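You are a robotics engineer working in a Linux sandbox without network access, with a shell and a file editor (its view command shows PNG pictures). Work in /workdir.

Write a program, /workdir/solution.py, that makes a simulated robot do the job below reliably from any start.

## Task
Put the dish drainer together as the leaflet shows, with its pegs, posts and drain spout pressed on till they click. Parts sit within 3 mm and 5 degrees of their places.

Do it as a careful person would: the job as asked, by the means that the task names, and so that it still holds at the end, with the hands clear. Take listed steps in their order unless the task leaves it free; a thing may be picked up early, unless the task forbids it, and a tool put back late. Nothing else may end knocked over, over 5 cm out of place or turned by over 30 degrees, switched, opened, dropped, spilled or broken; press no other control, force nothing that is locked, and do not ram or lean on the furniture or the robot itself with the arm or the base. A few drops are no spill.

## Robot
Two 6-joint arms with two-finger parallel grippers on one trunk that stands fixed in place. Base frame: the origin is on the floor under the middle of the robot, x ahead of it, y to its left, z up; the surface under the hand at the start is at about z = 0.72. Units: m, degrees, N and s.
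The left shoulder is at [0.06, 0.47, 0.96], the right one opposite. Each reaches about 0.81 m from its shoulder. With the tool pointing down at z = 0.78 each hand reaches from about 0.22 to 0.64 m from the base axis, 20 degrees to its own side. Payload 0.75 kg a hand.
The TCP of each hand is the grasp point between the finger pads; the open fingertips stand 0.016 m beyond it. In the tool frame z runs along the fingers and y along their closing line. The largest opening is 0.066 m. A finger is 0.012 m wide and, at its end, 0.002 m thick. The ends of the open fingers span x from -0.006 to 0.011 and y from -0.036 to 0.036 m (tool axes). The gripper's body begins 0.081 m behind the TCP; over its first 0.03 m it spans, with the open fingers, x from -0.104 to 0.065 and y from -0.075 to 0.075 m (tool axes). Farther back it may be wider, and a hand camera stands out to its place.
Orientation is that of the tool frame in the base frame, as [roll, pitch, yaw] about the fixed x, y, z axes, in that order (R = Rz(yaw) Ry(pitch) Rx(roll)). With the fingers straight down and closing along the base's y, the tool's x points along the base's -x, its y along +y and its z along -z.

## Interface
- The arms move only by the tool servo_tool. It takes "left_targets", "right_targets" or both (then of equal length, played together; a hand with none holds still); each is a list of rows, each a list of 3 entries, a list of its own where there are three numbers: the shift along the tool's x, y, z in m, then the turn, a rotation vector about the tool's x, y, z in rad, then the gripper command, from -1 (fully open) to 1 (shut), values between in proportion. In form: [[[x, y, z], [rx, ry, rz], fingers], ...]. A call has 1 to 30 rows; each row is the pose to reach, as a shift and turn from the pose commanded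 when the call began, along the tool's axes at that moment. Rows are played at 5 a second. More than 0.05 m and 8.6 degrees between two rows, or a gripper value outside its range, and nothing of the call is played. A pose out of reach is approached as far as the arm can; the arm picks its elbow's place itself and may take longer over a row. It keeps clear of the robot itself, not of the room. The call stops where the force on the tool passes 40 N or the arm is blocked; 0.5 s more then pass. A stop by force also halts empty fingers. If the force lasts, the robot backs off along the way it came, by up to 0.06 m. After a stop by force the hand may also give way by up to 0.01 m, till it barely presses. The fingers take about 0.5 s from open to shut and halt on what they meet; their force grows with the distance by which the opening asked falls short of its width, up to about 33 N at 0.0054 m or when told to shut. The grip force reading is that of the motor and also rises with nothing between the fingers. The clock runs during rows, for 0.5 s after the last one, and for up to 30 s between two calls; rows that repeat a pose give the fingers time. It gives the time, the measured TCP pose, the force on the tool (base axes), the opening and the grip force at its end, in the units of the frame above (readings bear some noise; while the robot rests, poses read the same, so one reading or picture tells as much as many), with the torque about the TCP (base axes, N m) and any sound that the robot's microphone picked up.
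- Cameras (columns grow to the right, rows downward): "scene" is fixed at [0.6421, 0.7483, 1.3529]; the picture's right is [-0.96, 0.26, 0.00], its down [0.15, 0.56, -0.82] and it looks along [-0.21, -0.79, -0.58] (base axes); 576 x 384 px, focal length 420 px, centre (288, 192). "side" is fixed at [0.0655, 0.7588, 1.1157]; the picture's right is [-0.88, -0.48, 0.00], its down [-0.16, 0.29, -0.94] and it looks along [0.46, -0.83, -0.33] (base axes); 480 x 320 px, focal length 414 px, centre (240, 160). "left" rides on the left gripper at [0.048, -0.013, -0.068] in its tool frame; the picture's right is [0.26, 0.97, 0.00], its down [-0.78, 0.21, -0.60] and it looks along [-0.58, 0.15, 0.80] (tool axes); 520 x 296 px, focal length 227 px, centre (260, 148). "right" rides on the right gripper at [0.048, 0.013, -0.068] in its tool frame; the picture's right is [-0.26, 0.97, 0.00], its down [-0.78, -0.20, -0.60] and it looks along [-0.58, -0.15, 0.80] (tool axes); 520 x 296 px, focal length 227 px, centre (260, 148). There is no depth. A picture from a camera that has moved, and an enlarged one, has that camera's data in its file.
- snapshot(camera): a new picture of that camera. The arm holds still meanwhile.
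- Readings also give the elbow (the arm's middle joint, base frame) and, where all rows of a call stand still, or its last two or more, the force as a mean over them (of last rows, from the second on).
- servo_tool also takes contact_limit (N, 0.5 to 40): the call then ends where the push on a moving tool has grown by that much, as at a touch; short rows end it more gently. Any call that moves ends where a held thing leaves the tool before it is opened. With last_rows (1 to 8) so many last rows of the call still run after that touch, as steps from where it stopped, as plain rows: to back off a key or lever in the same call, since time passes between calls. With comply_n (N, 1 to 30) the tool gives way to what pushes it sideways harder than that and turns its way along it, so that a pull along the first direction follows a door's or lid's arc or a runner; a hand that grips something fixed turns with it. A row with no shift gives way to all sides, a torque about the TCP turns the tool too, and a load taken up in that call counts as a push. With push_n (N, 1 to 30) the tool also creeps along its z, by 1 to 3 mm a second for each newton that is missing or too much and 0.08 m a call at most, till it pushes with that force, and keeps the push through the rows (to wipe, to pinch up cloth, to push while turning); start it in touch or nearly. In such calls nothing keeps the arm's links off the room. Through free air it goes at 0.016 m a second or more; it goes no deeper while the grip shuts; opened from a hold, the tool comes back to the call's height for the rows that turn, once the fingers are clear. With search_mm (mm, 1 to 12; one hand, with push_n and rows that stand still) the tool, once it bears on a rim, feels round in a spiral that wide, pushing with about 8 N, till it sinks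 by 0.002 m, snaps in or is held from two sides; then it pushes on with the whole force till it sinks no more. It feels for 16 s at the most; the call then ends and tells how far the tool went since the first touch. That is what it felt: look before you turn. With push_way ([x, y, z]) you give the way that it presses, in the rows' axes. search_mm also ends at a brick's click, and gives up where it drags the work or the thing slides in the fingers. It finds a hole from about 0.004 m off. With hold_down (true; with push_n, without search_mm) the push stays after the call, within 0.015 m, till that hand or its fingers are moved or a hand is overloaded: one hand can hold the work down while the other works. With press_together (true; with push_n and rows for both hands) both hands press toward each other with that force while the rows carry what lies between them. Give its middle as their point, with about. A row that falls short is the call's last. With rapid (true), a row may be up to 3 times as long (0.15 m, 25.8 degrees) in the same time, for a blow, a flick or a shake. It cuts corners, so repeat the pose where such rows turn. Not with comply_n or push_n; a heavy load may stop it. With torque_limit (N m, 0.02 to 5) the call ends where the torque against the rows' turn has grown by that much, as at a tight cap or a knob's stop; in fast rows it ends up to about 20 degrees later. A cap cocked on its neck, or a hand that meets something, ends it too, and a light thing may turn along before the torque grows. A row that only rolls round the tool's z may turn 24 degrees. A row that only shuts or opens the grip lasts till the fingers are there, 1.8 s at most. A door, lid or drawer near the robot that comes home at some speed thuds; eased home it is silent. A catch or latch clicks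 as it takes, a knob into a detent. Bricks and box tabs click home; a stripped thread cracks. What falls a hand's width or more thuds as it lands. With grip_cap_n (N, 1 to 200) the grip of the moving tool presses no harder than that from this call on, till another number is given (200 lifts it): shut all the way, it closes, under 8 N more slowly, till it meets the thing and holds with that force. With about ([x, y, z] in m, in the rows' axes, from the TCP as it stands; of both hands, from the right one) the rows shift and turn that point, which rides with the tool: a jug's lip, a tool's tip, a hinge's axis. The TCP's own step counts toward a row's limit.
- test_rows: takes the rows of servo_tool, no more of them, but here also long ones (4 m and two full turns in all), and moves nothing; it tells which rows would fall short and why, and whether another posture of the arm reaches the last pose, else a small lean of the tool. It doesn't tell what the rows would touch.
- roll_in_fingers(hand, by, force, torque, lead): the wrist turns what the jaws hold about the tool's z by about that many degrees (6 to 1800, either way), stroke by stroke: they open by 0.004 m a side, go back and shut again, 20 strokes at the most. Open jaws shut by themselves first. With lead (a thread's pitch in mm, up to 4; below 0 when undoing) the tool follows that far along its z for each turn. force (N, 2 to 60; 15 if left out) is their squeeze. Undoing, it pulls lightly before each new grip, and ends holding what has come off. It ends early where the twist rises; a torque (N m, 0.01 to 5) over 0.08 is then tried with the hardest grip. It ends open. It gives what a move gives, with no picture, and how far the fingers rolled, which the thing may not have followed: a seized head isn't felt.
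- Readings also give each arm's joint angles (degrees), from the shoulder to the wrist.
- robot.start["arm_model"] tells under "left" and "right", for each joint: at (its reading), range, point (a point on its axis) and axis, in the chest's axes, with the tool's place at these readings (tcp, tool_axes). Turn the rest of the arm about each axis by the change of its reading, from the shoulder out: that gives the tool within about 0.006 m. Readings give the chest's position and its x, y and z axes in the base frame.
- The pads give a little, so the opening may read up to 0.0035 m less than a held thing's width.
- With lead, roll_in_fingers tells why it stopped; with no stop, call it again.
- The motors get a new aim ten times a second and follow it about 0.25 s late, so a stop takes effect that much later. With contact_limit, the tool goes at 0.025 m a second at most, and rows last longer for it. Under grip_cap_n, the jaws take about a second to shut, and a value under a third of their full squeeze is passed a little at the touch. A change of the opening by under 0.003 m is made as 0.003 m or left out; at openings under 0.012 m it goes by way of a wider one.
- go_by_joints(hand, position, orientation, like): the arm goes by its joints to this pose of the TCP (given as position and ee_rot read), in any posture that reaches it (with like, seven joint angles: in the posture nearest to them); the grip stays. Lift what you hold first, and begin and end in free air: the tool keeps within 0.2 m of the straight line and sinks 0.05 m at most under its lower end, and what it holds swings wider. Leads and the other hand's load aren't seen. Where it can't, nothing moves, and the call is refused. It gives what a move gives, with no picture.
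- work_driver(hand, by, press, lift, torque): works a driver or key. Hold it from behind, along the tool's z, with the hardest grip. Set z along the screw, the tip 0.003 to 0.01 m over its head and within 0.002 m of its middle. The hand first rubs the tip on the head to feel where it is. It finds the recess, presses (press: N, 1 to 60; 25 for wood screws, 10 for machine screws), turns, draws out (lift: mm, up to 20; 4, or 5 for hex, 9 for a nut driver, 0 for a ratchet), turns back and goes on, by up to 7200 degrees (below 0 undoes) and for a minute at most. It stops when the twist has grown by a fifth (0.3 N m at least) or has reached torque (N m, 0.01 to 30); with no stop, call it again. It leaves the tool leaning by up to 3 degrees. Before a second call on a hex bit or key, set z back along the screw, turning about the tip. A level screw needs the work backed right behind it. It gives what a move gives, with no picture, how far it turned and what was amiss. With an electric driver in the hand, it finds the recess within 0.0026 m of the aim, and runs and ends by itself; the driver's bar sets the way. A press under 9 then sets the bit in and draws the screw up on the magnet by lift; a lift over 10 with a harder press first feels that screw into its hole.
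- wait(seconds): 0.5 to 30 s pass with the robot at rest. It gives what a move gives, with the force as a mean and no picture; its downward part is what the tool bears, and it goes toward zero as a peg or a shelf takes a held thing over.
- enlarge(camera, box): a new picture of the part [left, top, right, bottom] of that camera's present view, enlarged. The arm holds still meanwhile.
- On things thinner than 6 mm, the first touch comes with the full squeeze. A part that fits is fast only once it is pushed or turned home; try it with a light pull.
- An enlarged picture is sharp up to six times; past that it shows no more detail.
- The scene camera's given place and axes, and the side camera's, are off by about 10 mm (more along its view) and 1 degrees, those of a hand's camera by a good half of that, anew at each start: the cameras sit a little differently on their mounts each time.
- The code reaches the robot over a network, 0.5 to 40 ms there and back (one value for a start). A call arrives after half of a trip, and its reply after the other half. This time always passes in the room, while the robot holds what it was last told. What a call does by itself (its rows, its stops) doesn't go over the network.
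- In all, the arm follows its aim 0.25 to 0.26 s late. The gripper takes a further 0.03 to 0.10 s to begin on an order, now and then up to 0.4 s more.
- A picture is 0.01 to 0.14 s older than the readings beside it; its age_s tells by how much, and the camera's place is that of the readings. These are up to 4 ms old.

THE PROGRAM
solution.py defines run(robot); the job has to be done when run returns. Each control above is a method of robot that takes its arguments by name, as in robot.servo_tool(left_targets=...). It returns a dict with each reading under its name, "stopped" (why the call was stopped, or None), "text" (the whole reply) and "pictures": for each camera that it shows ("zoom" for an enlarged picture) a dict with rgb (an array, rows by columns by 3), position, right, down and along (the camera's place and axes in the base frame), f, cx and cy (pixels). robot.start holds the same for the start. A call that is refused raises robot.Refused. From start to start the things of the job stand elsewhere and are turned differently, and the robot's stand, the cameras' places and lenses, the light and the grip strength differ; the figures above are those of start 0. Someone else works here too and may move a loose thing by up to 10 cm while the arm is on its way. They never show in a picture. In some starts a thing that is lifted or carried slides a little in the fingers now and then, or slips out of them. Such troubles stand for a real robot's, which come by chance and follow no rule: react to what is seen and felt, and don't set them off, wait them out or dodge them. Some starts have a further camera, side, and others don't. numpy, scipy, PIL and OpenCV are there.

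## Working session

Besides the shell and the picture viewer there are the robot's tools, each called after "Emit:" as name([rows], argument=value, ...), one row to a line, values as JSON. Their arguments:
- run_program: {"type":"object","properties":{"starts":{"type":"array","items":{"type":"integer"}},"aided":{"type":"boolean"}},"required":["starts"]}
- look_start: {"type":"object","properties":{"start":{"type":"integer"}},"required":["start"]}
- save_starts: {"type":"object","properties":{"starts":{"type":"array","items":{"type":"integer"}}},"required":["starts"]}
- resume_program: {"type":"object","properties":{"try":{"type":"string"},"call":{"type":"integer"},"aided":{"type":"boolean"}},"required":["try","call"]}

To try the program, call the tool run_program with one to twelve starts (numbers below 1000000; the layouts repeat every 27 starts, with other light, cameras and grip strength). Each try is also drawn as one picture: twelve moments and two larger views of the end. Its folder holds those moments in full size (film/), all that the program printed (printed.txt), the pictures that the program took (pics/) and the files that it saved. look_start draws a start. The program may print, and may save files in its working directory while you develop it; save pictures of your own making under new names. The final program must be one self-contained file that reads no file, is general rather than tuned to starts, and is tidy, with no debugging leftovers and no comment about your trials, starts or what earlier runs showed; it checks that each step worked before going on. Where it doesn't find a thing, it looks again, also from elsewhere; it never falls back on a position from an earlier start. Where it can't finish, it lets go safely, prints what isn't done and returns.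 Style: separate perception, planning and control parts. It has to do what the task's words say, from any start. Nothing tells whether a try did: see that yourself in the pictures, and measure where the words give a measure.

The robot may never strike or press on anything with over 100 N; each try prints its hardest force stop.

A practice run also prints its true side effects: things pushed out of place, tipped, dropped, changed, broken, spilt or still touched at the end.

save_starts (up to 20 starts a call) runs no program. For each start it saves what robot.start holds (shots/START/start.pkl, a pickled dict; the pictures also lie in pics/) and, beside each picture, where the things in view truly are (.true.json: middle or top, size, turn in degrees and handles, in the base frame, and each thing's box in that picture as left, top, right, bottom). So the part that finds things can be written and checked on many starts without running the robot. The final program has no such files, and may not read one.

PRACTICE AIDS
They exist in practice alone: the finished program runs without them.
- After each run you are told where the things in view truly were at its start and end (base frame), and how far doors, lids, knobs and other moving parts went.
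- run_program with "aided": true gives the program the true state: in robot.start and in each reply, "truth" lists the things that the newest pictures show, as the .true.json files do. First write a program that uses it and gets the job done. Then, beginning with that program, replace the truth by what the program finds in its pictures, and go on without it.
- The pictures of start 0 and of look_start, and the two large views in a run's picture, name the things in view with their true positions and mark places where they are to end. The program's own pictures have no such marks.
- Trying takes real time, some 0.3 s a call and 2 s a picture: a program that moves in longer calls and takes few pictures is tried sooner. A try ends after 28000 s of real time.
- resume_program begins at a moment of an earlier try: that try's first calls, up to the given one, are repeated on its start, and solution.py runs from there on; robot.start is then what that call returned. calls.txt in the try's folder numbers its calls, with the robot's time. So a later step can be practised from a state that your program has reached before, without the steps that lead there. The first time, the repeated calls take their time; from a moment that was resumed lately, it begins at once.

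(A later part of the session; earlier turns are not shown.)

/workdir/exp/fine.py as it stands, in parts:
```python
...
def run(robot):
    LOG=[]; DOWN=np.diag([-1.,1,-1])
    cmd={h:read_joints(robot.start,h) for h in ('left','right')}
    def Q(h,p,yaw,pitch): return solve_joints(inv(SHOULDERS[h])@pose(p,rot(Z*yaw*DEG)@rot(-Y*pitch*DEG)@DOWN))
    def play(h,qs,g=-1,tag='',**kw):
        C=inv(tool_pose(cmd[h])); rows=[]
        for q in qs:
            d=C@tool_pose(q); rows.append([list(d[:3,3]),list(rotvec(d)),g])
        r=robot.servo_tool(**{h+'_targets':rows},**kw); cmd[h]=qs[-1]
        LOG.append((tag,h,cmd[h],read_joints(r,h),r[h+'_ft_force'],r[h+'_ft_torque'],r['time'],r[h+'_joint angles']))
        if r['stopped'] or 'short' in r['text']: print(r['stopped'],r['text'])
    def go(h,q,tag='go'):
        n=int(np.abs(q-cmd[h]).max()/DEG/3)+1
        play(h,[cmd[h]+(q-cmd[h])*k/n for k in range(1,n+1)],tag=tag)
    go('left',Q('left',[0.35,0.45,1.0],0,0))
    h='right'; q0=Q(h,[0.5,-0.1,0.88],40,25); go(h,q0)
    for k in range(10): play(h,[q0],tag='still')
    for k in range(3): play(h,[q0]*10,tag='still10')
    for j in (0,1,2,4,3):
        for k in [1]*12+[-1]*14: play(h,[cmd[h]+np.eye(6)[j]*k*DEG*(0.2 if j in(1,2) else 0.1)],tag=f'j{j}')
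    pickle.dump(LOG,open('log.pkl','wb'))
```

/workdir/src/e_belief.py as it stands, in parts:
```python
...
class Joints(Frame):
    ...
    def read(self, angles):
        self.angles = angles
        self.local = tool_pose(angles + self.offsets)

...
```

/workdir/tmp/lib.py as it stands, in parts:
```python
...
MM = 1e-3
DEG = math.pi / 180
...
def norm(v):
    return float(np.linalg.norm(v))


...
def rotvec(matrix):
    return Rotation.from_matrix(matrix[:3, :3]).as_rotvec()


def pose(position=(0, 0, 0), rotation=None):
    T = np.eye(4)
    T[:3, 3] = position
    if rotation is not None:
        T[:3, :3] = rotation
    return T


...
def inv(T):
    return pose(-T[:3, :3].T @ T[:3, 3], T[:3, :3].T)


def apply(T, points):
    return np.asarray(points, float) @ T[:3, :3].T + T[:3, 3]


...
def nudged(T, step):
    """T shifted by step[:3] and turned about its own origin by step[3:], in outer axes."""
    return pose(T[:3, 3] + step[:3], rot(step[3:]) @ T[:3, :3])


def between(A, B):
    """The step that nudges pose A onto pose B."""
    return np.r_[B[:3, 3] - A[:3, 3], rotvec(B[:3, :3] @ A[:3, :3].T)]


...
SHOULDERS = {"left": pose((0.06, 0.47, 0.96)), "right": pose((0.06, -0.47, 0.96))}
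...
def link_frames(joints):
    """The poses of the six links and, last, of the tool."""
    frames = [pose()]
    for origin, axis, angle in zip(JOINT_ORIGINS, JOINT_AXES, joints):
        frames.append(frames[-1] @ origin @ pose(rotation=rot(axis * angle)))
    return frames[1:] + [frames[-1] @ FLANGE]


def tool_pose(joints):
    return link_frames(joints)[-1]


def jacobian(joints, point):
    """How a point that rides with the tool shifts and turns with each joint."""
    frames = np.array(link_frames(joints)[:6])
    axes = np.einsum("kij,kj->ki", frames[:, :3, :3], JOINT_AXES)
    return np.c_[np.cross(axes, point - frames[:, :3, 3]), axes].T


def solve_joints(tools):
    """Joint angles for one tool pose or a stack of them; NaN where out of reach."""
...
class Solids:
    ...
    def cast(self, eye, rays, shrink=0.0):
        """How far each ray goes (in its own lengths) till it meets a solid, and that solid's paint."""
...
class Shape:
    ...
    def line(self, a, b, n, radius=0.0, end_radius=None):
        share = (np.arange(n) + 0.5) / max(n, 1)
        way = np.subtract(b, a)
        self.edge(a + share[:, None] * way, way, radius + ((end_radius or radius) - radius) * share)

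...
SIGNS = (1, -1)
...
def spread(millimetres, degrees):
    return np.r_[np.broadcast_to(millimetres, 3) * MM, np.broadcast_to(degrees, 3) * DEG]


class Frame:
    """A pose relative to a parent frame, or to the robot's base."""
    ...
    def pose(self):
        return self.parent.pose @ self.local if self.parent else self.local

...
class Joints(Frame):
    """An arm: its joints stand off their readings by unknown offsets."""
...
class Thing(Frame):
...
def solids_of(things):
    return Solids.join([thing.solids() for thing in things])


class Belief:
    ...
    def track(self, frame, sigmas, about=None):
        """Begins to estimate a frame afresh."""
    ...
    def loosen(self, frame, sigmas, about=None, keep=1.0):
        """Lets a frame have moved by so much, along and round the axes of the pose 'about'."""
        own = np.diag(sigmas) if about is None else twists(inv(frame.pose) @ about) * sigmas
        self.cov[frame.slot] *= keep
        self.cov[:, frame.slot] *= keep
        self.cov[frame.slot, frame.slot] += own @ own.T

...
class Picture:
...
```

```bash
cd /workdir; cat src/*.py exp/dev.py > tmp/lib.py; cd tmp; cat > c2.py <<'EOF'
from lib import *
LOG=[l for l in pickle.load(open('../runs/008_start0/log.pkl','rb')) if l[1]=='right']
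im=np.full((1080,1500,3),255,np.uint8)
q0=LOG[0][2]
for j in range(6):
    y0=90+180*j; im[y0]=200
    def pl(v,c,s):
        pts=np.c_[np.arange(len(v))*10+20,y0-np.array(v)*s].astype(int); cv2.polylines(im,[pts],False,c,1,cv2.LINE_AA)
        for p in pts: cv2.circle(im,tuple(p),2,c,-1)
    s=35 if j in (1,2) else 70
    pl([(l[2]-q0)[j]/DEG for l in LOG],(255,0,0),s); pl([(l[3]-q0)[j]/DEG for l in LOG],(0,0,255),s)
    pl([(jacobian(l[3],tool_pose(l[3])[:3,3]).T@np.r_[l[4],l[5]])[j] for l in LOG],(0,160,0),[100,25,40,200,200,200][j])
cv2.imwrite('a.png',im)
for l in LOG[:14]: print(l[0],(l[3]-l[2])/DEG,l[4],l[5],l[7])
EOF
python3 c2.py
```

```text
go [-0.07 -0.35  0.51 -0.75  0.58  0.83] [-7.1, -6.9, 1.0] [-0.04, 0.13, -0.09] [40.0, 32.9, 0.0, 80.2, -0.8, 42.6, 0.9]
still [-0.06 -0.12  0.12 -0.66  0.43  0.61] [-7.4, -6.5, 0.7] [0.07, -0.08, -0.04] [40.0, 33.1, 0.0, 79.9, -0.7, 42.5, 0.7]
still [-0.06 -0.11  0.08 -0.61  0.46  0.59] [-8.6, -6.1, 0.5] [0.02, -0.1, -0.07] [40.0, 33.1, 0.0, 79.8, -0.7, 42.5, 0.7]
still [-0.06 -0.1   0.06 -0.61  0.46  0.59] [-7.5, -6.1, 0.0] [0.07, -0.09, -0.06] [40.0, 33.1, 0.0, 79.8, -0.7, 42.5, 0.7]
still [-0.06 -0.09  0.03 -0.61  0.45  0.59] [-7.9, -6.2, -0.1] [0.04, -0.08, -0.08] [40.0, 33.1, 0.0, 79.8, -0.7, 42.5, 0.7]
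still [-0.05 -0.08  0.01 -0.61  0.47  0.59] [-6.2, -5.8, -0.4] [0.04, -0.05, -0.06] [40.0, 33.2, 0.0, 79.8, -0.7, 42.5, 0.7]
still [-0.05 -0.06 -0.05 -0.61  0.5   0.59] [-6.9, -6.2, 0.9] [0.04, -0.04, -0.05] [40.0, 33.2, 0.0, 79.7, -0.7, 42.5, 0.7]
still [-0.07 -0.06 -0.05 -0.58  0.5   0.53] [-6.5, -4.8, 0.3] [0.06, -0.1, -0.06] [40.0, 33.2, 0.0, 79.7, -0.7, 42.5, 0.6]
still [-0.06 -0.06 -0.06 -0.58  0.5   0.53] [-6.2, -5.8, 0.6] [0.04, -0.06, -0.05] [40.0, 33.2, 0.0, 79.7, -0.7, 42.5, 0.6]
still [-0.06 -0.06 -0.06 -0.58  0.45  0.54] [-5.8, -4.9, 0.2] [0.1, -0.1, -0.1] [40.0, 33.2, 0.0, 79.7, -0.7, 42.5, 0.6]
still [-0.07 -0.06 -0.06 -0.54  0.45  0.51] [-5.8, -4.7, 0.4] [0.05, -0.05, -0.08] [40.0, 33.2, 0.0, 79.7, -0.6, 42.5, 0.6]
still10 [-0.06 -0.03 -0.13 -0.54  0.47  0.52] [-4.2, -5.0, 0.3] [0.09, -0.03, -0.06] [40.0, 33.2, 0.0, 79.6, -0.6, 42.5, 0.6]
still10 [-0.04 -0.   -0.2  -0.53  0.52  0.52] [-4.2, -4.0, -0.1] [0.07, -0.05, -0.05] [40.0, 33.3, 0.0, 79.5, -0.6, 42.5, 0.6]
still10 [-0.03  0.03 -0.26 -0.53  0.55  0.53] [-4.1, -2.9, 1.8] [0.03, -0.05, -0.06] [40.0, 33.3, 0.0, 79.5, -0.6, 42.6, 0.6]
```

View /workdir/tmp/a.png

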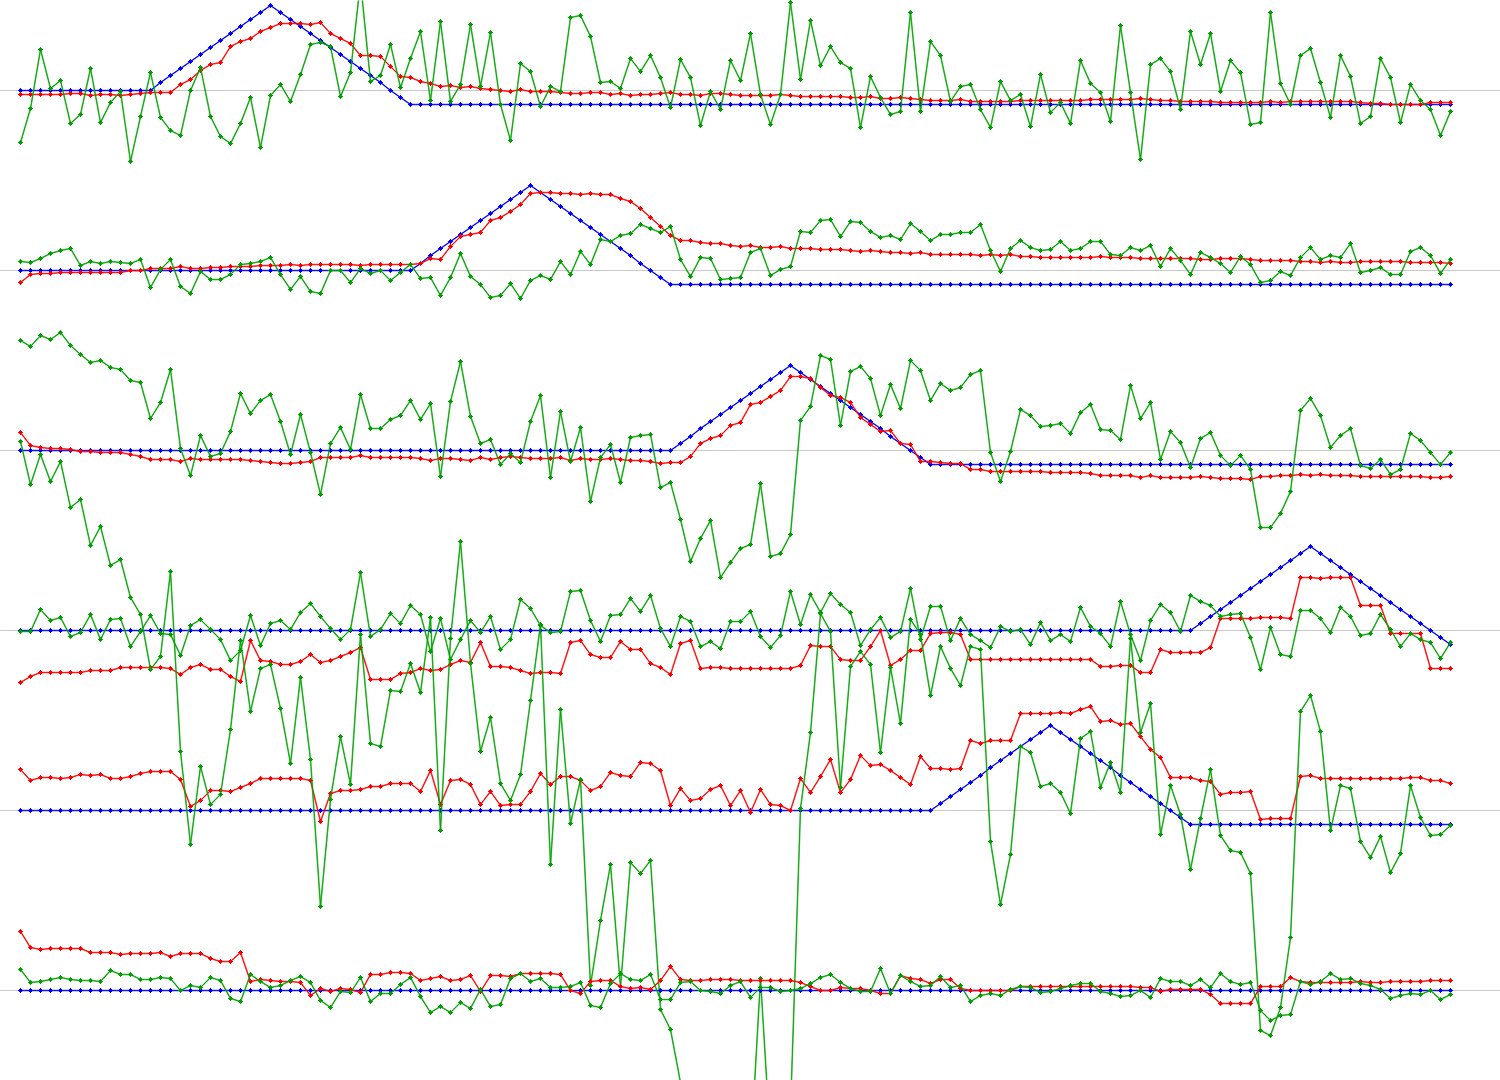

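```bash
cd /workdir; python3 - <<'EOF'
s=open('exp/fine.py').read()
s=s[:s.index("    go('left',Q(")]+'''
    def g2(h,q,tag='go'):
        n=int(np.abs(q-cmd[h]).max()/DEG/3)+1
        play(h,[cmd[h]+(q-cmd[h])*k/n for k in range(1,n+1)],g=1,tag=tag)
    for h,p,yaw,pitch in (('left',[0.58,0.42],-50,35),('right',[0.42,-0.42],10,30)):
        g2(h,Q(h,p+[1.0],yaw,pitch)); g2(h,Q(h,p+[0.85],yaw,pitch)); g2(h,Q(h,p+[0.775],yaw,pitch))
        f0=np.array(LOG[-1][4]); z=0.775
        for k in range(30):
            z-=0.003; play(h,[Q(h,p+[z],yaw,pitch)]*2,g=1,tag='press')
            if LOG[-1][4][2]-f0[2]>16: break
        g2(h,Q(h,p+[0.85],yaw,pitch))
    pickle.dump(LOG,open('log.pkl','wb'))
'''
open('exp/press.py','w').write(s)
EOF
cat src/a_geom.py src/b_arm.py src/e_belief.py exp/dev.py exp/press.py > solution.py
```

```text
(no output)
```

Emit:
run_program(starts=[0], aided=true)

```text
start 0: the program crashed; ended at 0 s after 1 calls; force stops 0; side effects: none; picture: runs/009_start0/film.png
truly, at the start (base frame, m): plate hoop middle [0.54, 0.28, 0.775], turned -90.0 degrees; plate hoop middle [0.54, 0.248, 0.775], turned -90.0 degrees; plate hoop middle [0.54, 0.216, 0.775], turned -90.0 degrees; plate hoop middle [0.54, 0.184, 0.775], turned -90.0 degrees; cutlery cup middle [0.423, 0.39, 0.757], turned 16.0 degrees; orange divider middle [0.4, 0.28, 0.774], turned -90.0 degrees; side rail middle [0.341, -0.214, 0.726], turned -87.0 degrees; side rail middle [0.637, -0.077, 0.726], turned -93.0 degrees; yellow tumbler peg middle [0.534, -0.318, 0.778], turned -90.0 degrees; yellow tumbler peg middle [0.534, -0.37, 0.778], turned -90.0 degrees; yellow tumbler peg middle [0.534, -0.422, 0.778], turned -90.0 degrees; white corner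 post middle [0.586, -0.292, 0.772], turned -90.0 degrees; white corner post middle [0.586, -0.344, 0.772], turned -90.0 degrees; white corner post middle [0.586, -0.396, 0.772], turned -90.0 degrees; white corner post middle [0.586, -0.448, 0.772], turned -90.0 degrees; grey drain spout middle [0.469, -0.248, 0.73], turned -5.0 degrees
truly, at the end (base frame, m): plate hoop middle [0.54, 0.28, 0.775], turned -90.0 degrees; plate hoop middle [0.54, 0.248, 0.775], turned -90.0 degrees; plate hoop middle [0.54, 0.216, 0.775], turned -90.0 degrees; plate hoop middle [0.54, 0.184, 0.775], turned -90.0 degrees; cutlery cup middle [0.423, 0.39, 0.757], turned 16.0 degrees; orange divider middle [0.4, 0.28, 0.774], turned -90.0 degrees; side rail middle [0.341, -0.214, 0.726], turned -87.0 degrees; side rail middle [0.637, -0.077, 0.726], turned -93.0 degrees; yellow tumbler peg middle [0.534, -0.318, 0.778], turned -90.0 degrees; yellow tumbler peg middle [0.534, -0.37, 0.778], turned -90.0 degrees; yellow tumbler peg middle [0.534, -0.422, 0.778], turned -90.0 degrees; white corner post middle [0.586, -0.292, 0.772], turned -90.0 degrees; white corner post middle [0.586, -0.344, 0.772], turned -90.0 degrees; white corner post middle [0.586, -0.396, 0.772], turned -90.0 degrees; white corner post middle [0.586, -0.448, 0.772], turned -90.0 degrees; grey drain spout middle [0.469, -0.248, 0.73], turned -5.0 degrees
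Traceback (most recent call last):
  File "solution.py", line 309, in run
    g2(h,Q(h,p+[1.0],yaw,pitch)); g2(h,Q(h,p+[0.85],yaw,pitch)); g2(h,Q(h,p+[0.775],yaw,pitch))
    ~~^^^^^^^^^^^^^^^^^^^^^^^^^^
  File "solution.py", line 307, in g2
    play(h,[cmd[h]+(q-cmd[h])*k/n for k in range(1,n+1)],g=1,tag=tag)
    ~~~~^^^^^^^^^^^^^^^^^^^^^^^^^^^^^^^^^^^^^^^^^^^^^^^^^^^^^^^^^^^^^
  File "solution.py", line 298, in play
    r=robot.servo_tool(**{h+'_targets':rows},**kw); cmd[h]=qs[-1]
Refused: the rows must be a list of 1 to 30 entries
```

```bash
cd /workdir/tmp; cat > c2.py <<'EOF'
from lib import *
for h in ('left','right'):
    LOG=[l for l in pickle.load(open('../runs/009_start0/log.pkl','rb')) if l[1]==h and l[0]=='press']
    for l in LOG:
        T=SHOULDERS[h]@tool_pose(l[3]); J=jacobian(l[3],tool_pose(l[3])[:3,3])
        print(np.round(T[:3,3]*1000,1),(l[3]-l[2])/DEG,l[4],l[5],J.T@np.r_[l[4],l[5]])
EOF
python3 c2.py
```

```text
Traceback (most recent call last):
  File "/workdir/tmp/c2.py", line 3, in <module>
    LOG=[l for l in pickle.load(open('../runs/009_start0/log.pkl','rb')) if l[1]==h and l[0]=='press']
                                ~~~~^^^^^^^^^^^^^^^^^^^^^^^^^^^^^^^^^^^
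FileNotFoundError: [Errno 2] No such file or directory: '../runs/009_start0/log.pkl'
```

```bash
cd /workdir; python3 - <<'EOF'
s=open('exp/press.py').read()
s=s.replace("play(h,[cmd[h]+(q-cmd[h])*k/n for k in range(1,n+1)],g=1,tag=tag)","qs=[cmd[h]+(q-cmd[h])*k/n for k in range(1,n+1)]\n        for i in range(0,n,30): play(h,qs[i:i+30],g=1,tag=tag)")
s=s.replace("    pickle.dump","""    rng=np.random.default_rng(0); E=np.eye(6)*DEG
    h='right'; q0=Q(h,[0.5,-0.1,0.90],40,25); g2(h,q0-3*E[1]); g2(h,q0); q0=q0-0.6*E[1]; g2(h,q0)
    for tag,w in (('A',[0*E[1]]),('B',[0.4*E[1]]),('C',[2*E[5]]),('D',[0.4*E[1],-0.4*E[1],0.4*E[1],-0.4*E[1]])):
        for k in range(24):
            q=q0+0.5*(E[3]*math.sin(k*math.pi/8)+E[4]*math.sin(k*math.pi/6))
            play(h,[q+a for a in w]+[q],g=1,tag=tag)
    pickle.dump""")
open('exp/press.py','w').write(s)
EOF
cat src/a_geom.py src/b_arm.py src/e_belief.py exp/dev.py exp/press.py > solution.py
```

```text
(no output)
```

Emit:
run_program(starts=[0], aided=true)

```text
start 0: the program ran to its end; ended at 186 s after 142 calls; force stops 0; side effects: none; picture: runs/010_start0/film.png
truly, at the start (base frame, m): plate hoop middle [0.54, 0.28, 0.775], turned -90.0 degrees; plate hoop middle [0.54, 0.248, 0.775], turned -90.0 degrees; plate hoop middle [0.54, 0.216, 0.775], turned -90.0 degrees; plate hoop middle [0.54, 0.184, 0.775], turned -90.0 degrees; cutlery cup middle [0.423, 0.39, 0.757], turned 16.0 degrees; orange divider middle [0.4, 0.28, 0.774], turned -90.0 degrees; side rail middle [0.341, -0.214, 0.726], turned -87.0 degrees; side rail middle [0.637, -0.077, 0.726], turned -93.0 degrees; yellow tumbler peg middle [0.534, -0.318, 0.778], turned -90.0 degrees; yellow tumbler peg middle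 [0.534, -0.37, 0.778], turned -90.0 degrees; yellow tumbler peg middle [0.534, -0.422, 0.778], turned -90.0 degrees; white corner post middle [0.586, -0.292, 0.772], turned -90.0 degrees; white corner post middle [0.586, -0.344, 0.772], turned -90.0 degrees; white corner post middle [0.586, -0.396, 0.772], turned -90.0 degrees; white corner post middle [0.586, -0.448, 0.772], turned -90.0 degrees; grey drain spout middle [0.469, -0.248, 0.73], turned -5.0 degrees
truly, at the end (base frame, m): plate hoop middle [0.54, 0.28, 0.775], turned -90.0 degrees; plate hoop middle [0.54, 0.248, 0.775], turned -90.0 degrees; plate hoop middle [0.54, 0.216, 0.775], turned -90.0 degrees; plate hoop middle [0.54, 0.184, 0.775], turned -90.0 degrees; cutlery cup middle [0.423, 0.39, 0.757], turned 16.0 degrees; orange divider middle [0.4, 0.28, 0.774], turned -90.0 degrees; side rail middle [0.341, -0.214, 0.726], turned -87.0 degrees; side rail middle [0.637, -0.077, 0.726], turned -93.0 degrees; yellow tumbler peg middle [0.534, -0.318, 0.778], turned -90.0 degrees; yellow tumbler peg middle [0.534, -0.37, 0.778], turned -90.0 degrees; yellow tumbler peg middle [0.534, -0.422, 0.778], turned -90.0 degrees; white corner post middle [0.586, -0.292, 0.772], turned -90.0 degrees; white corner post middle [0.586, -0.344, 0.772], turned -90.0 degrees; white corner post middle [0.586, -0.396, 0.772], turned -90.0 degrees; white corner post middle [0.586, -0.448, 0.772], turned -90.0 degrees; grey drain spout middle [0.469, -0.248, 0.73], turned -5.0 degrees
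```

```bash
cd /workdir/tmp; sed -i 's/009_/010_/' c2.py; cat >> c2.py <<'EOF'
LOG=[l for l in pickle.load(open('../runs/010_start0/log.pkl','rb')) if l[0] in 'ABCD']
im=np.full((900,1200,3),255,np.uint8)
q0=LOG[0][2]
for j in range(6):
    y0=75+150*j; im[y0]=200
    def pl(v,c,s):
        pts=np.c_[np.arange(len(v))*12+20,y0-np.array(v)*s].astype(int); cv2.polylines(im,[pts],False,c,1,cv2.LINE_AA)
        for p in pts: cv2.circle(im,tuple(p),2,c,-1)
    pl([(l[2]-q0)[j]/DEG for l in LOG],(255,0,0),80); pl([(l[3]-q0)[j]/DEG for l in LOG],(0,0,255),80)
cv2.imwrite('a.png',im)
EOF
python3 c2.py
```

```text
[580.7 416.9 772.4] [ 0.07  0.25  0.   -2.15  0.56  1.21] [0.4, 0.8, 1.9] [-0.04, 0.06, 0.0] [ 0.44 -1.   -0.63 -0.14 -0.07 -0.04]
[580.3 416.8 769.4] [ 0.06  0.21  0.08 -2.18  0.57  1.27] [0.8, 1.2, 3.2] [-0.03, 0.07, -0.02] [ 0.65 -1.74 -1.14 -0.21 -0.14 -0.03]
[579.3 416.  765.7] [ 0.    0.25  0.15 -2.11  0.69  1.29] [-0.9, -0.2, 2.6] [-0.01, 0.07, -0.04] [-0.19 -1.09 -0.28 -0.09  0.28 -0.  ]
[579.4 415.9 763.3] [-0.02  0.14  0.24 -2.19  0.6   1.26] [-0.3, 0.4, 3.1] [0.01, 0.1, -0.04] [ 0.15 -1.44 -0.64 -0.12  0.12 -0.01]
[578.6 415.9 759.2] [-0.02  0.24  0.27 -2.08  0.67  0.97] [-3.3, 0.1, 4.2] [-0.02, 0.06, -0.04] [-0.17 -1.43  0.2   0.    0.59 -0.  ]
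[578.1 415.2 756. ] [-0.09  0.23  0.33 -2.05  0.67  1.02] [-3.3, 0.3, 2.4] [-0.04, 0.05, -0.01] [-0.04 -0.51  0.67  0.1   0.5  -0.03]
[577.8 415.9 751.9] [-0.09  0.29  0.4  -1.95  0.43  1.14] [-3.1, 0.1, 0.8] [-0.04, -0.01, -0.04] [-0.16  0.23  0.98  0.2   0.44  0.02]
[577.6 415.4 749.8] [-0.19  0.11  0.49 -1.74  0.36  0.7 ] [-4.0, 0.8, 3.5] [-0.01, 0.06, -0.01] [ 0.19 -0.91  0.66  0.13  0.52 -0.02]
[576.8 415.2 746.3] [-0.21  0.12  0.57 -1.66  0.41  0.64] [-6.5, 0.3, 5.1] [-0.03, 0.04, -0.11] [-0.31 -1.18  1.23  0.26  1.02  0.06]
[576.7 415.1 743.5] [-0.21  0.08  0.64 -1.76  0.38  0.59] [-5.1, -0.7, 3.7] [-0.04, 0.09, -0.02] [-0.66 -0.68  1.14  0.13  0.93 -0.04]
[576.4 414.9 739.9] [-0.22  0.16  0.6  -1.71  0.45  0.54] [-4.9, 0.2, 3.7] [-0.03, 0.06, -0.05] [-0.22 -0.75  1.02  0.19  0.76  0.  ]
[576.5 414.9 736.7] [-0.23  0.21  0.52 -1.57  0.48  0.41] [-7.3, 0.1, 3.7] [-0.02, 0.05, 0.0] [-0.35 -0.21  1.96  0.34  1.03 -0.03]
[577.2 414.5 736. ] [-0.26 -0.05  0.53 -1.54  0.58  0.36] [-8.4, 0.6, 6.3] [0.02, 0.09, 0.04] [-0.12 -1.27  1.75  0.29  1.13 -0.07]
[577.7 414.3 735.8] [-0.24 -0.4   0.64 -1.65  0.7   0.49] [-11.1, 2.5, 11.2] [0.1, 0.12, 0.04] [ 0.72 -3.18  1.51  0.34  1.27 -0.05]
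[577.9 414.4 735.5] [-0.14 -0.7   0.68 -1.56  1.07  0.33] [-15.9, 2.4, 17.2] [0.09, 0.18, 0.04] [ 0.4  -5.11  1.91  0.34  2.11 -0.08]
[578.1 414.4 735.3] [-0.03 -1.01  0.72 -1.51  1.47  0.3 ] [-21.5, 2.7, 23.5] [0.16, 0.26, 0.08] [ 0.28 -7.01  2.55  0.43  2.92 -0.13]
[ 423.5 -417.8  776.6] [ 0.09 -0.61 -0.42 -2.87 -0.42  3.37] [0.5, 0.1, 3.5] [-0.04, 0.09, -0.03] [-0.02 -1.28 -0.89  0.03  0.34  0.01]
[ 423.1 -418.1  772.6] [ 0.12 -0.46 -0.4  -1.81 -0.4   2.43] [-0.8, -0.6, 3.3] [0.0, 0.17, -0.05] [-0.23 -0.88 -0.14  0.07  0.    0.06]
[ 422.9 -418.1  769.5] [ 0.09 -0.45 -0.33 -1.85 -0.27  2.51] [0.3, -0.3, 3.3] [0.02, 0.14, -0.07] [-0.19 -1.12 -0.67  0.1   0.23  0.08]
[ 422.4 -417.8  765.8] [ 0.15 -0.35 -0.28 -1.66 -0.2   2.3 ] [-1.0, -0.1, 3.7] [-0.01, 0.16, -0.01] [ 0.01 -1.   -0.14  0.01  0.05  0.02]
[ 421.6 -418.   762.8] [ 0.12 -0.45 -0.2  -1.87 -0.37  2.46] [-1.2, -1.1, 3.2] [0.03, 0.11, -0.04] [-0.38 -0.8   0.07  0.09 -0.04  0.06]
[ 421.8 -417.8  760.1] [ 0.14 -0.48 -0.17 -1.66 -0.26  2.26] [-1.2, -0.5, 3.1] [-0.01, 0.14, 0.01] [-0.11 -0.74  0.1   0.01 -0.05 -0.  ]
[ 421.  -418.1  756.5] [ 0.11 -0.44 -0.09 -1.62 -0.3   2.2 ] [-2.6, -0.5, 3.0] [0.01, 0.13, -0.05] [-0.1  -0.43  0.75  0.05 -0.28  0.06]
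[ 420.3 -418.1  753.4] [ 0.13 -0.5  -0.05 -1.62 -0.5   2.22] [-3.1, -0.7, 4.2] [0.01, 0.15, -0.04] [-0.13 -0.73  0.8   0.05 -0.27  0.05]
[ 419.8 -418.2  749.7] [ 0.13 -0.37  0.04 -1.41 -0.29  2.  ] [-3.2, -0.6, 4.9] [0.02, 0.14, -0.02] [-0.07 -0.96  0.72  0.03 -0.2   0.04]
[ 419.5 -418.1  746.8] [ 0.13 -0.43  0.06 -1.56 -0.41  2.15] [-4.3, -1.5, 4.0] [-0.06, 0.16, -0.04] [-0.36 -0.34  1.48  0.05 -0.56  0.02]
[ 419.5 -418.2  744. ] [ 0.12 -0.48  0.09 -1.46 -0.41  2.02] [-4.3, -0.6, 4.3] [-0.02, 0.15, -0.01] [-0.   -0.47  1.38 -0.01 -0.47  0.01]
[ 419.6 -418.4  741.3] [ 0.13 -0.54  0.07 -1.11 -0.53  1.8 ] [-3.8, -1.5, 3.9] [-0.02, 0.15, -0.04] [-0.38 -0.4   1.29  0.07 -0.47  0.04]
[ 420.  -418.1  738.3] [ 0.16 -0.51  0.   -1.15 -0.54  1.84] [-3.0, -0.7, 3.8] [-0.01, 0.15, -0.06] [-0.16 -0.55  0.9   0.06 -0.3   0.06]
[ 420.3 -418.2  735.4] [ 0.15 -0.53 -0.05 -1.08 -0.61  1.78] [-3.7, -1.4, 4.1] [0.03, 0.13, -0.06] [-0.37 -0.5   1.2   0.1  -0.39  0.08]
[ 420.9 -418.1  734.4] [-0.01 -0.91 -0.01 -2.14 -0.79  2.16] [-9.0, -1.1, 13.7] [-0.12, 0.23, -0.03] [ 0.04 -2.71  2.08 -0.03 -0.44 -0.01]
[ 421.1 -418.1  734.1] [-0.01 -1.5   0.13 -2.15 -1.14  2.33] [-14.7, -2.6, 24.6] [-0.1, 0.37, 0.06] [-0.12 -5.23  3.05 -0.09 -0.48 -0.07]
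```

View /workdir/tmp/a.png

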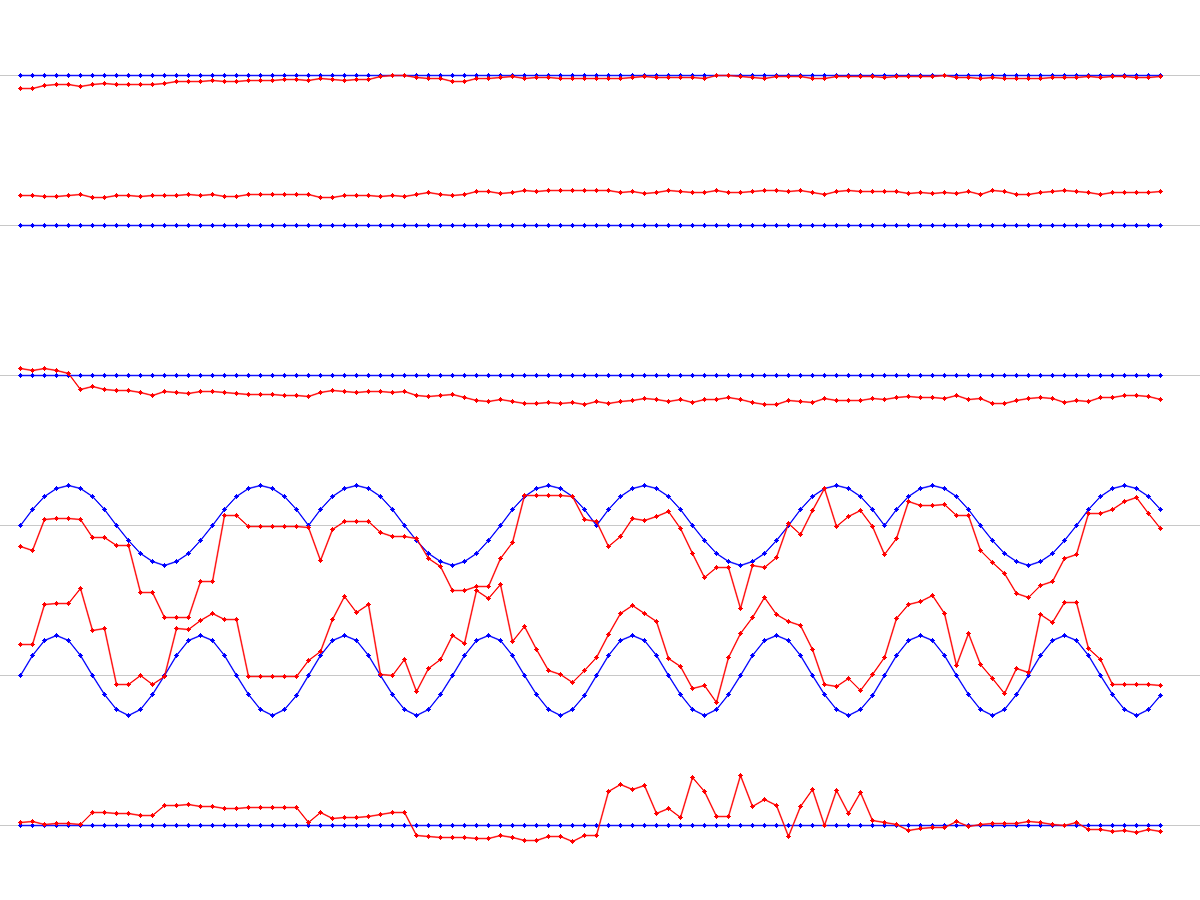

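```bash
cd /workdir
cat > src/g_scene.py <<'EOF'


# =============================================================================
# Perception, 3: the arms as they truly stand, and looking at things.
# =============================================================================

TABLE_HEIGHT = 0.72
WIDEST = 0.066
SLACK = spread(0.4, 0.1)


def read_pose(reply, side):
    return pose(reply[side + "_position"], Rotation.from_euler("xyz", reply[side + "_ee_rot"], True).as_matrix())


def camera_pose(shot):
    u, _, v = np.linalg.svd(np.array([shot["right"], shot["down"], shot["along"]]).T)
    return pose(shot["position"], u @ v)


class Arm:
    """An arm's readings, and the chain of estimated errors that leads from them to its true pose."""

    def __init__(self, side, belief, start):
        self.side, self.belief = side, belief
        self.base = belief.track(Frame(SHOULDERS[side]), spread(6, 0.5))
        self.joints = belief.track(Joints(self.base), np.array([0.6, 0.6, 0.6, 2, 2, 2]) * DEG)
        self.tool = belief.track(Frame(pose(), self.joints), SLACK)
        mount = inv(read_pose(start, side)) @ camera_pose(start["pictures"][side])
        self.camera = belief.track(Frame(mount, self.tool), spread(5, 0.6))
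        self.fingers = [Thing(kind, pose(), self.tool) for kind in ("finger", "thumb")]
        self.limbs = [Thing(kind, pose(), self.base) for kind in ("upper arm", "forearm")]
        self.body = self.fingers + self.limbs + [Thing(side + " palm", pose(), self.tool)]
        self.held = None
        self.read(start)

    @property
    def angles(self):
        return self.joints.angles

    def read(self, reply):
        angles = np.delete(reply[self.side + "_joint angles"], 2) * DEG
        if self.side == "left":
            angles *= (-1, 1, 1, -1, 1, -1)
        # The tool's pose is told more finely than the joints are.
        tool, weights = tool_pose(angles), 1 / spread(0.04, 0.03)
        J = jacobian(angles, tool[:3, 3]) * weights[:, None]
        error = between(tool, inv(SHOULDERS[self.side]) @ read_pose(reply, self.side)) * weights
        angles += np.linalg.solve(J.T @ J + np.eye(6) / (0.04 * DEG) ** 2, J.T @ error)

        keep = math.exp(-norm(angles - self.angles) / (25 * DEG))
        self.joints.read(angles)
        self.tool.local = nudged(pose(), keep * between(pose(), self.tool.local))
        self.belief.loosen(self.tool, SLACK * math.sqrt(1 - keep ** 2), keep=keep)
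        self.width, self.force = reply[self.side + "_gripper_width"], np.array(reply[self.side + "_ft_force"])
        for finger, sign in zip(self.fingers, SIGNS):
            finger.local = pose(sign * Y * self.width / 2)
        links = link_frames(angles + self.joints.offsets)
        self.limbs[0].local, self.limbs[1].local = links[1], links[3]

    def angles_for(self, tools):
        return solve_joints(inv(self.base.pose) @ tools @ inv(self.tool.local)) - self.joints.offsets

    def tool_at(self, angles):
        return self.base.pose @ tool_pose(angles + self.joints.offsets) @ self.tool.local


class Scene:
    """All that is known of the robot and the things on the table."""

    def __init__(self, robot):
        self.robot, self.belief, self.things = robot, Belief(), []
        self.shots = robot.start["pictures"]
        self.table = self.belief.track(Frame(pose(Z * TABLE_HEIGHT)), spread((0, 0, 8), 0))
        self.arms = [Arm(side, self.belief, robot.start) for side in SHOULDERS]
        self.cameras = {arm.side: arm.camera for arm in self.arms}
        for name in ("scene", "side"):
            if name in self.shots:
                self.cameras[name] = self.belief.track(Frame(camera_pose(self.shots[name])), spread((12, 12, 20), 1.2))

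    def other(self, arm):
        return self.arms[arm is self.arms[0]]

    def add(self, kind, T, sigmas, parent=None):
        parent = parent or self.table
        self.things.append(self.belief.track(Thing(kind, inv(parent.pose) @ T, parent), sigmas))
        return self.things[-1]

    def attach(self, thing, parent, T, sigmas, about=None):
        """From now on the thing rides with another frame, at about the pose T."""
        thing.parent, thing.local = parent, inv(parent.pose) @ T
        self.belief.track(thing, sigmas, about)
        for arm in self.arms:
            if parent is arm.tool or arm.held is thing:
                arm.held = thing if parent is arm.tool else None

    def scenery(self):
        return self.things + [part for arm in self.arms for part in arm.body]

    def shoot(self, name, points=None):
        """A picture that is enlarged to the points, or None if that camera sees too few of them."""
        camera, shot = self.cameras[name], self.shots[name]
        if points is None:
            return Picture(self.robot.snapshot(camera=name)["pictures"][name], camera)
        size = np.array(shot["rgb"].shape[1::-1])
        local = apply(inv(camera.pose), points)
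        pixels = local[:, :2] / np.maximum(local[:, 2:], MM) * shot["f"] + (shot["cx"], shot["cy"])
        eye = camera.pose[:3, 3]
        short = (1 - solids_of(self.scenery()).cast(eye, points - eye)[0]) * np.linalg.norm(local, axis=1)
        seen = np.all((pixels > 0) & (pixels < size), 1) & (short < 25 * MM)
        if seen.mean() < 0.2:
            return None
        low, high = pixels[seen].min(0), pixels[seen].max(0)
        margin = 16 * MM * shot["f"] / local[seen, 2].mean()
        box = np.round(size * np.clip(((high - low + margin) / size).max(), 1 / 6, 1))
        corner = np.clip(np.round((low + high - box) / 2), 0, size - box)
        reply = self.robot.enlarge(camera=name, box=[int(v) for v in np.r_[corner, corner + box]])
        return Picture(reply["pictures"]["zoom"], camera)

    def fit(self, pictures):
        things = self.things + [finger for arm in self.arms for finger in arm.fingers]
        return fit(self.belief, [picture for picture in pictures if picture], things, self.scenery())

    def look(self, points, names=None):
        return self.fit([self.shoot(name, points) for name in names or self.cameras])
EOF
cat > src/m_control.py <<'EOF'


# =============================================================================
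# Control, 1: driving an arm whose joints sag and stick.
# =============================================================================

class Trouble(Exception):
    """A step did not work."""


FRICTION = np.array([0.2, 0.6, 0.25, 0, 0, 0]) * DEG
STIFFNESS = np.array([100, 280, 220, 40, 100, 20])
TREMOR = np.array([0, 0.35, 0, 0, 0, 0]) * DEG


class Driver:
    """Moves one arm. 'sag' is the middle of the band in which a joint doesn't follow its command."""

    def __init__(self, scene, arm):
        self.scene, self.arm = scene, arm
        self.command, self.sag = arm.angles, np.zeros(6)
        self.opening = WIDEST
        self.heard = ""

    def play(self, commands):
        for first in range(0, len(commands), 30):
            batch = commands[first:first + 30]
            steps = inv(tool_pose(self.command)) @ np.array([tool_pose(angles) for angles in batch])
            fingers = float(np.clip(1 - 2 * self.opening / WIDEST, -1, 1))
            rows = [[step[:3, 3].tolist(), rotvec(step).tolist(), fingers] for step in steps]
            reply = self.scene.robot.servo_tool(**{self.arm.side + "_targets": rows})
            for arm in self.scene.arms:
                arm.read(reply)
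            self.command, self.heard = batch[-1], reply["text"]
            if reply["stopped"]:
                self.command, self.sag = self.arm.angles, np.zeros(6)
                raise Trouble(f"the {self.arm.side} arm was stopped: {reply['stopped']}")

    def follow(self, path, tremble=False, load=0.0):
        """Leads the joints along a path, then learns their sag from where they end."""
        path = np.vstack([self.arm.angles, path])
        if np.isnan(path).any():
            raise Trouble(f"out of the {self.arm.side} arm's reach")
        ways = np.tanh(np.diff(path, axis=0) / (0.05 * DEG))
        commands = list(path[1:] + self.sag + FRICTION * ways + load)
        if tremble:
            # The robot leaves out very small changes of its aim, unless they come with a larger one.
            commands[-1:] = [commands[-1] - math.copysign(k, ways[-1, 1]) * TREMOR for k in (2, 0)]
        self.play(commands)
        lead = self.command - load - self.arm.angles
        slid = ways[-1] * (self.arm.angles - path[0]) > 0.15 * DEG
        sag = np.where(slid, lead - FRICTION * ways[-1], np.clip(self.sag, lead - FRICTION, lead + FRICTION))
        self.sag += (sag - self.sag) * (0.6 if tremble else 1)

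    def travel(self, corners):
        """Goes smoothly through a list of postures."""
        corners = np.vstack([self.arm.angles, corners])
        marks = np.r_[0, np.cumsum(np.linalg.norm(np.diff(corners, axis=0) / (3, 3, 4, 5.5, 5.5, 6.5), axis=1) / DEG)]
        count = int(marks[-1] * 1.25 + 3.5)
        paces = np.cumsum(np.minimum(np.minimum(np.arange(count) + 1, count - np.arange(count) - 0.5), 3))
        self.follow(np.array([np.interp(paces / paces[-1] * marks[-1], marks, column) for column in corners.T]).T)

    def slide(self, goal, pace=10 * MM):
        """Moves the tool along a straight line."""
        start = self.arm.tool.pose
        step = between(start, goal)
        count = int(max(norm(step[:3]) / pace, norm(step[3:]) / (3 * DEG))) + 1
        shares = np.r_[(np.arange(count) + 0.7) / count, 1]
        self.follow(self.arm.angles_for(np.array([nudged(start, step * share) for share in shares])))

    def steer(self, goal, force=None, point=None):
        """One small step to a pose of the tool, bearing on a point with a force if one is given."""
        load = 0.0
        if force is not None:
            load = jacobian(self.arm.angles + self.arm.joints.offsets, apply(inv(self.arm.base.pose), point))[:3].T @ force
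        self.follow(self.arm.angles_for(goal), tremble=True, load=load / STIFFNESS)

    def miss(self, goal, points=None):
        """How far points that ride with the tool are from where the goal would have them."""
        points = np.zeros((1, 3)) if points is None else apply(inv(self.arm.tool.pose), points)
        return np.linalg.norm(apply(goal, points) - apply(self.arm.tool.pose, points), axis=1).max()

    def settle(self, goal, tolerance, points=None, tries=8):
        for _ in range(tries):
            if self.miss(goal, points) < tolerance:
                return
            self.steer(goal)

    def creep(self, goal, pace):
        """Moves along a straight line in steps, each of which makes up for the errors of the last."""
        start = self.arm.tool.pose
        step = between(start, goal)
        count = int(norm(step[:3]) / pace) + 1
        for k in range(count):
            self.steer(nudged(start, step * (k + 1) / count))

    def grip(self, opening):
        self.opening = min(opening, WIDEST)
        self.play([self.arm.angles + self.sag] * 3)
EOF
```

```text
(no output)
```

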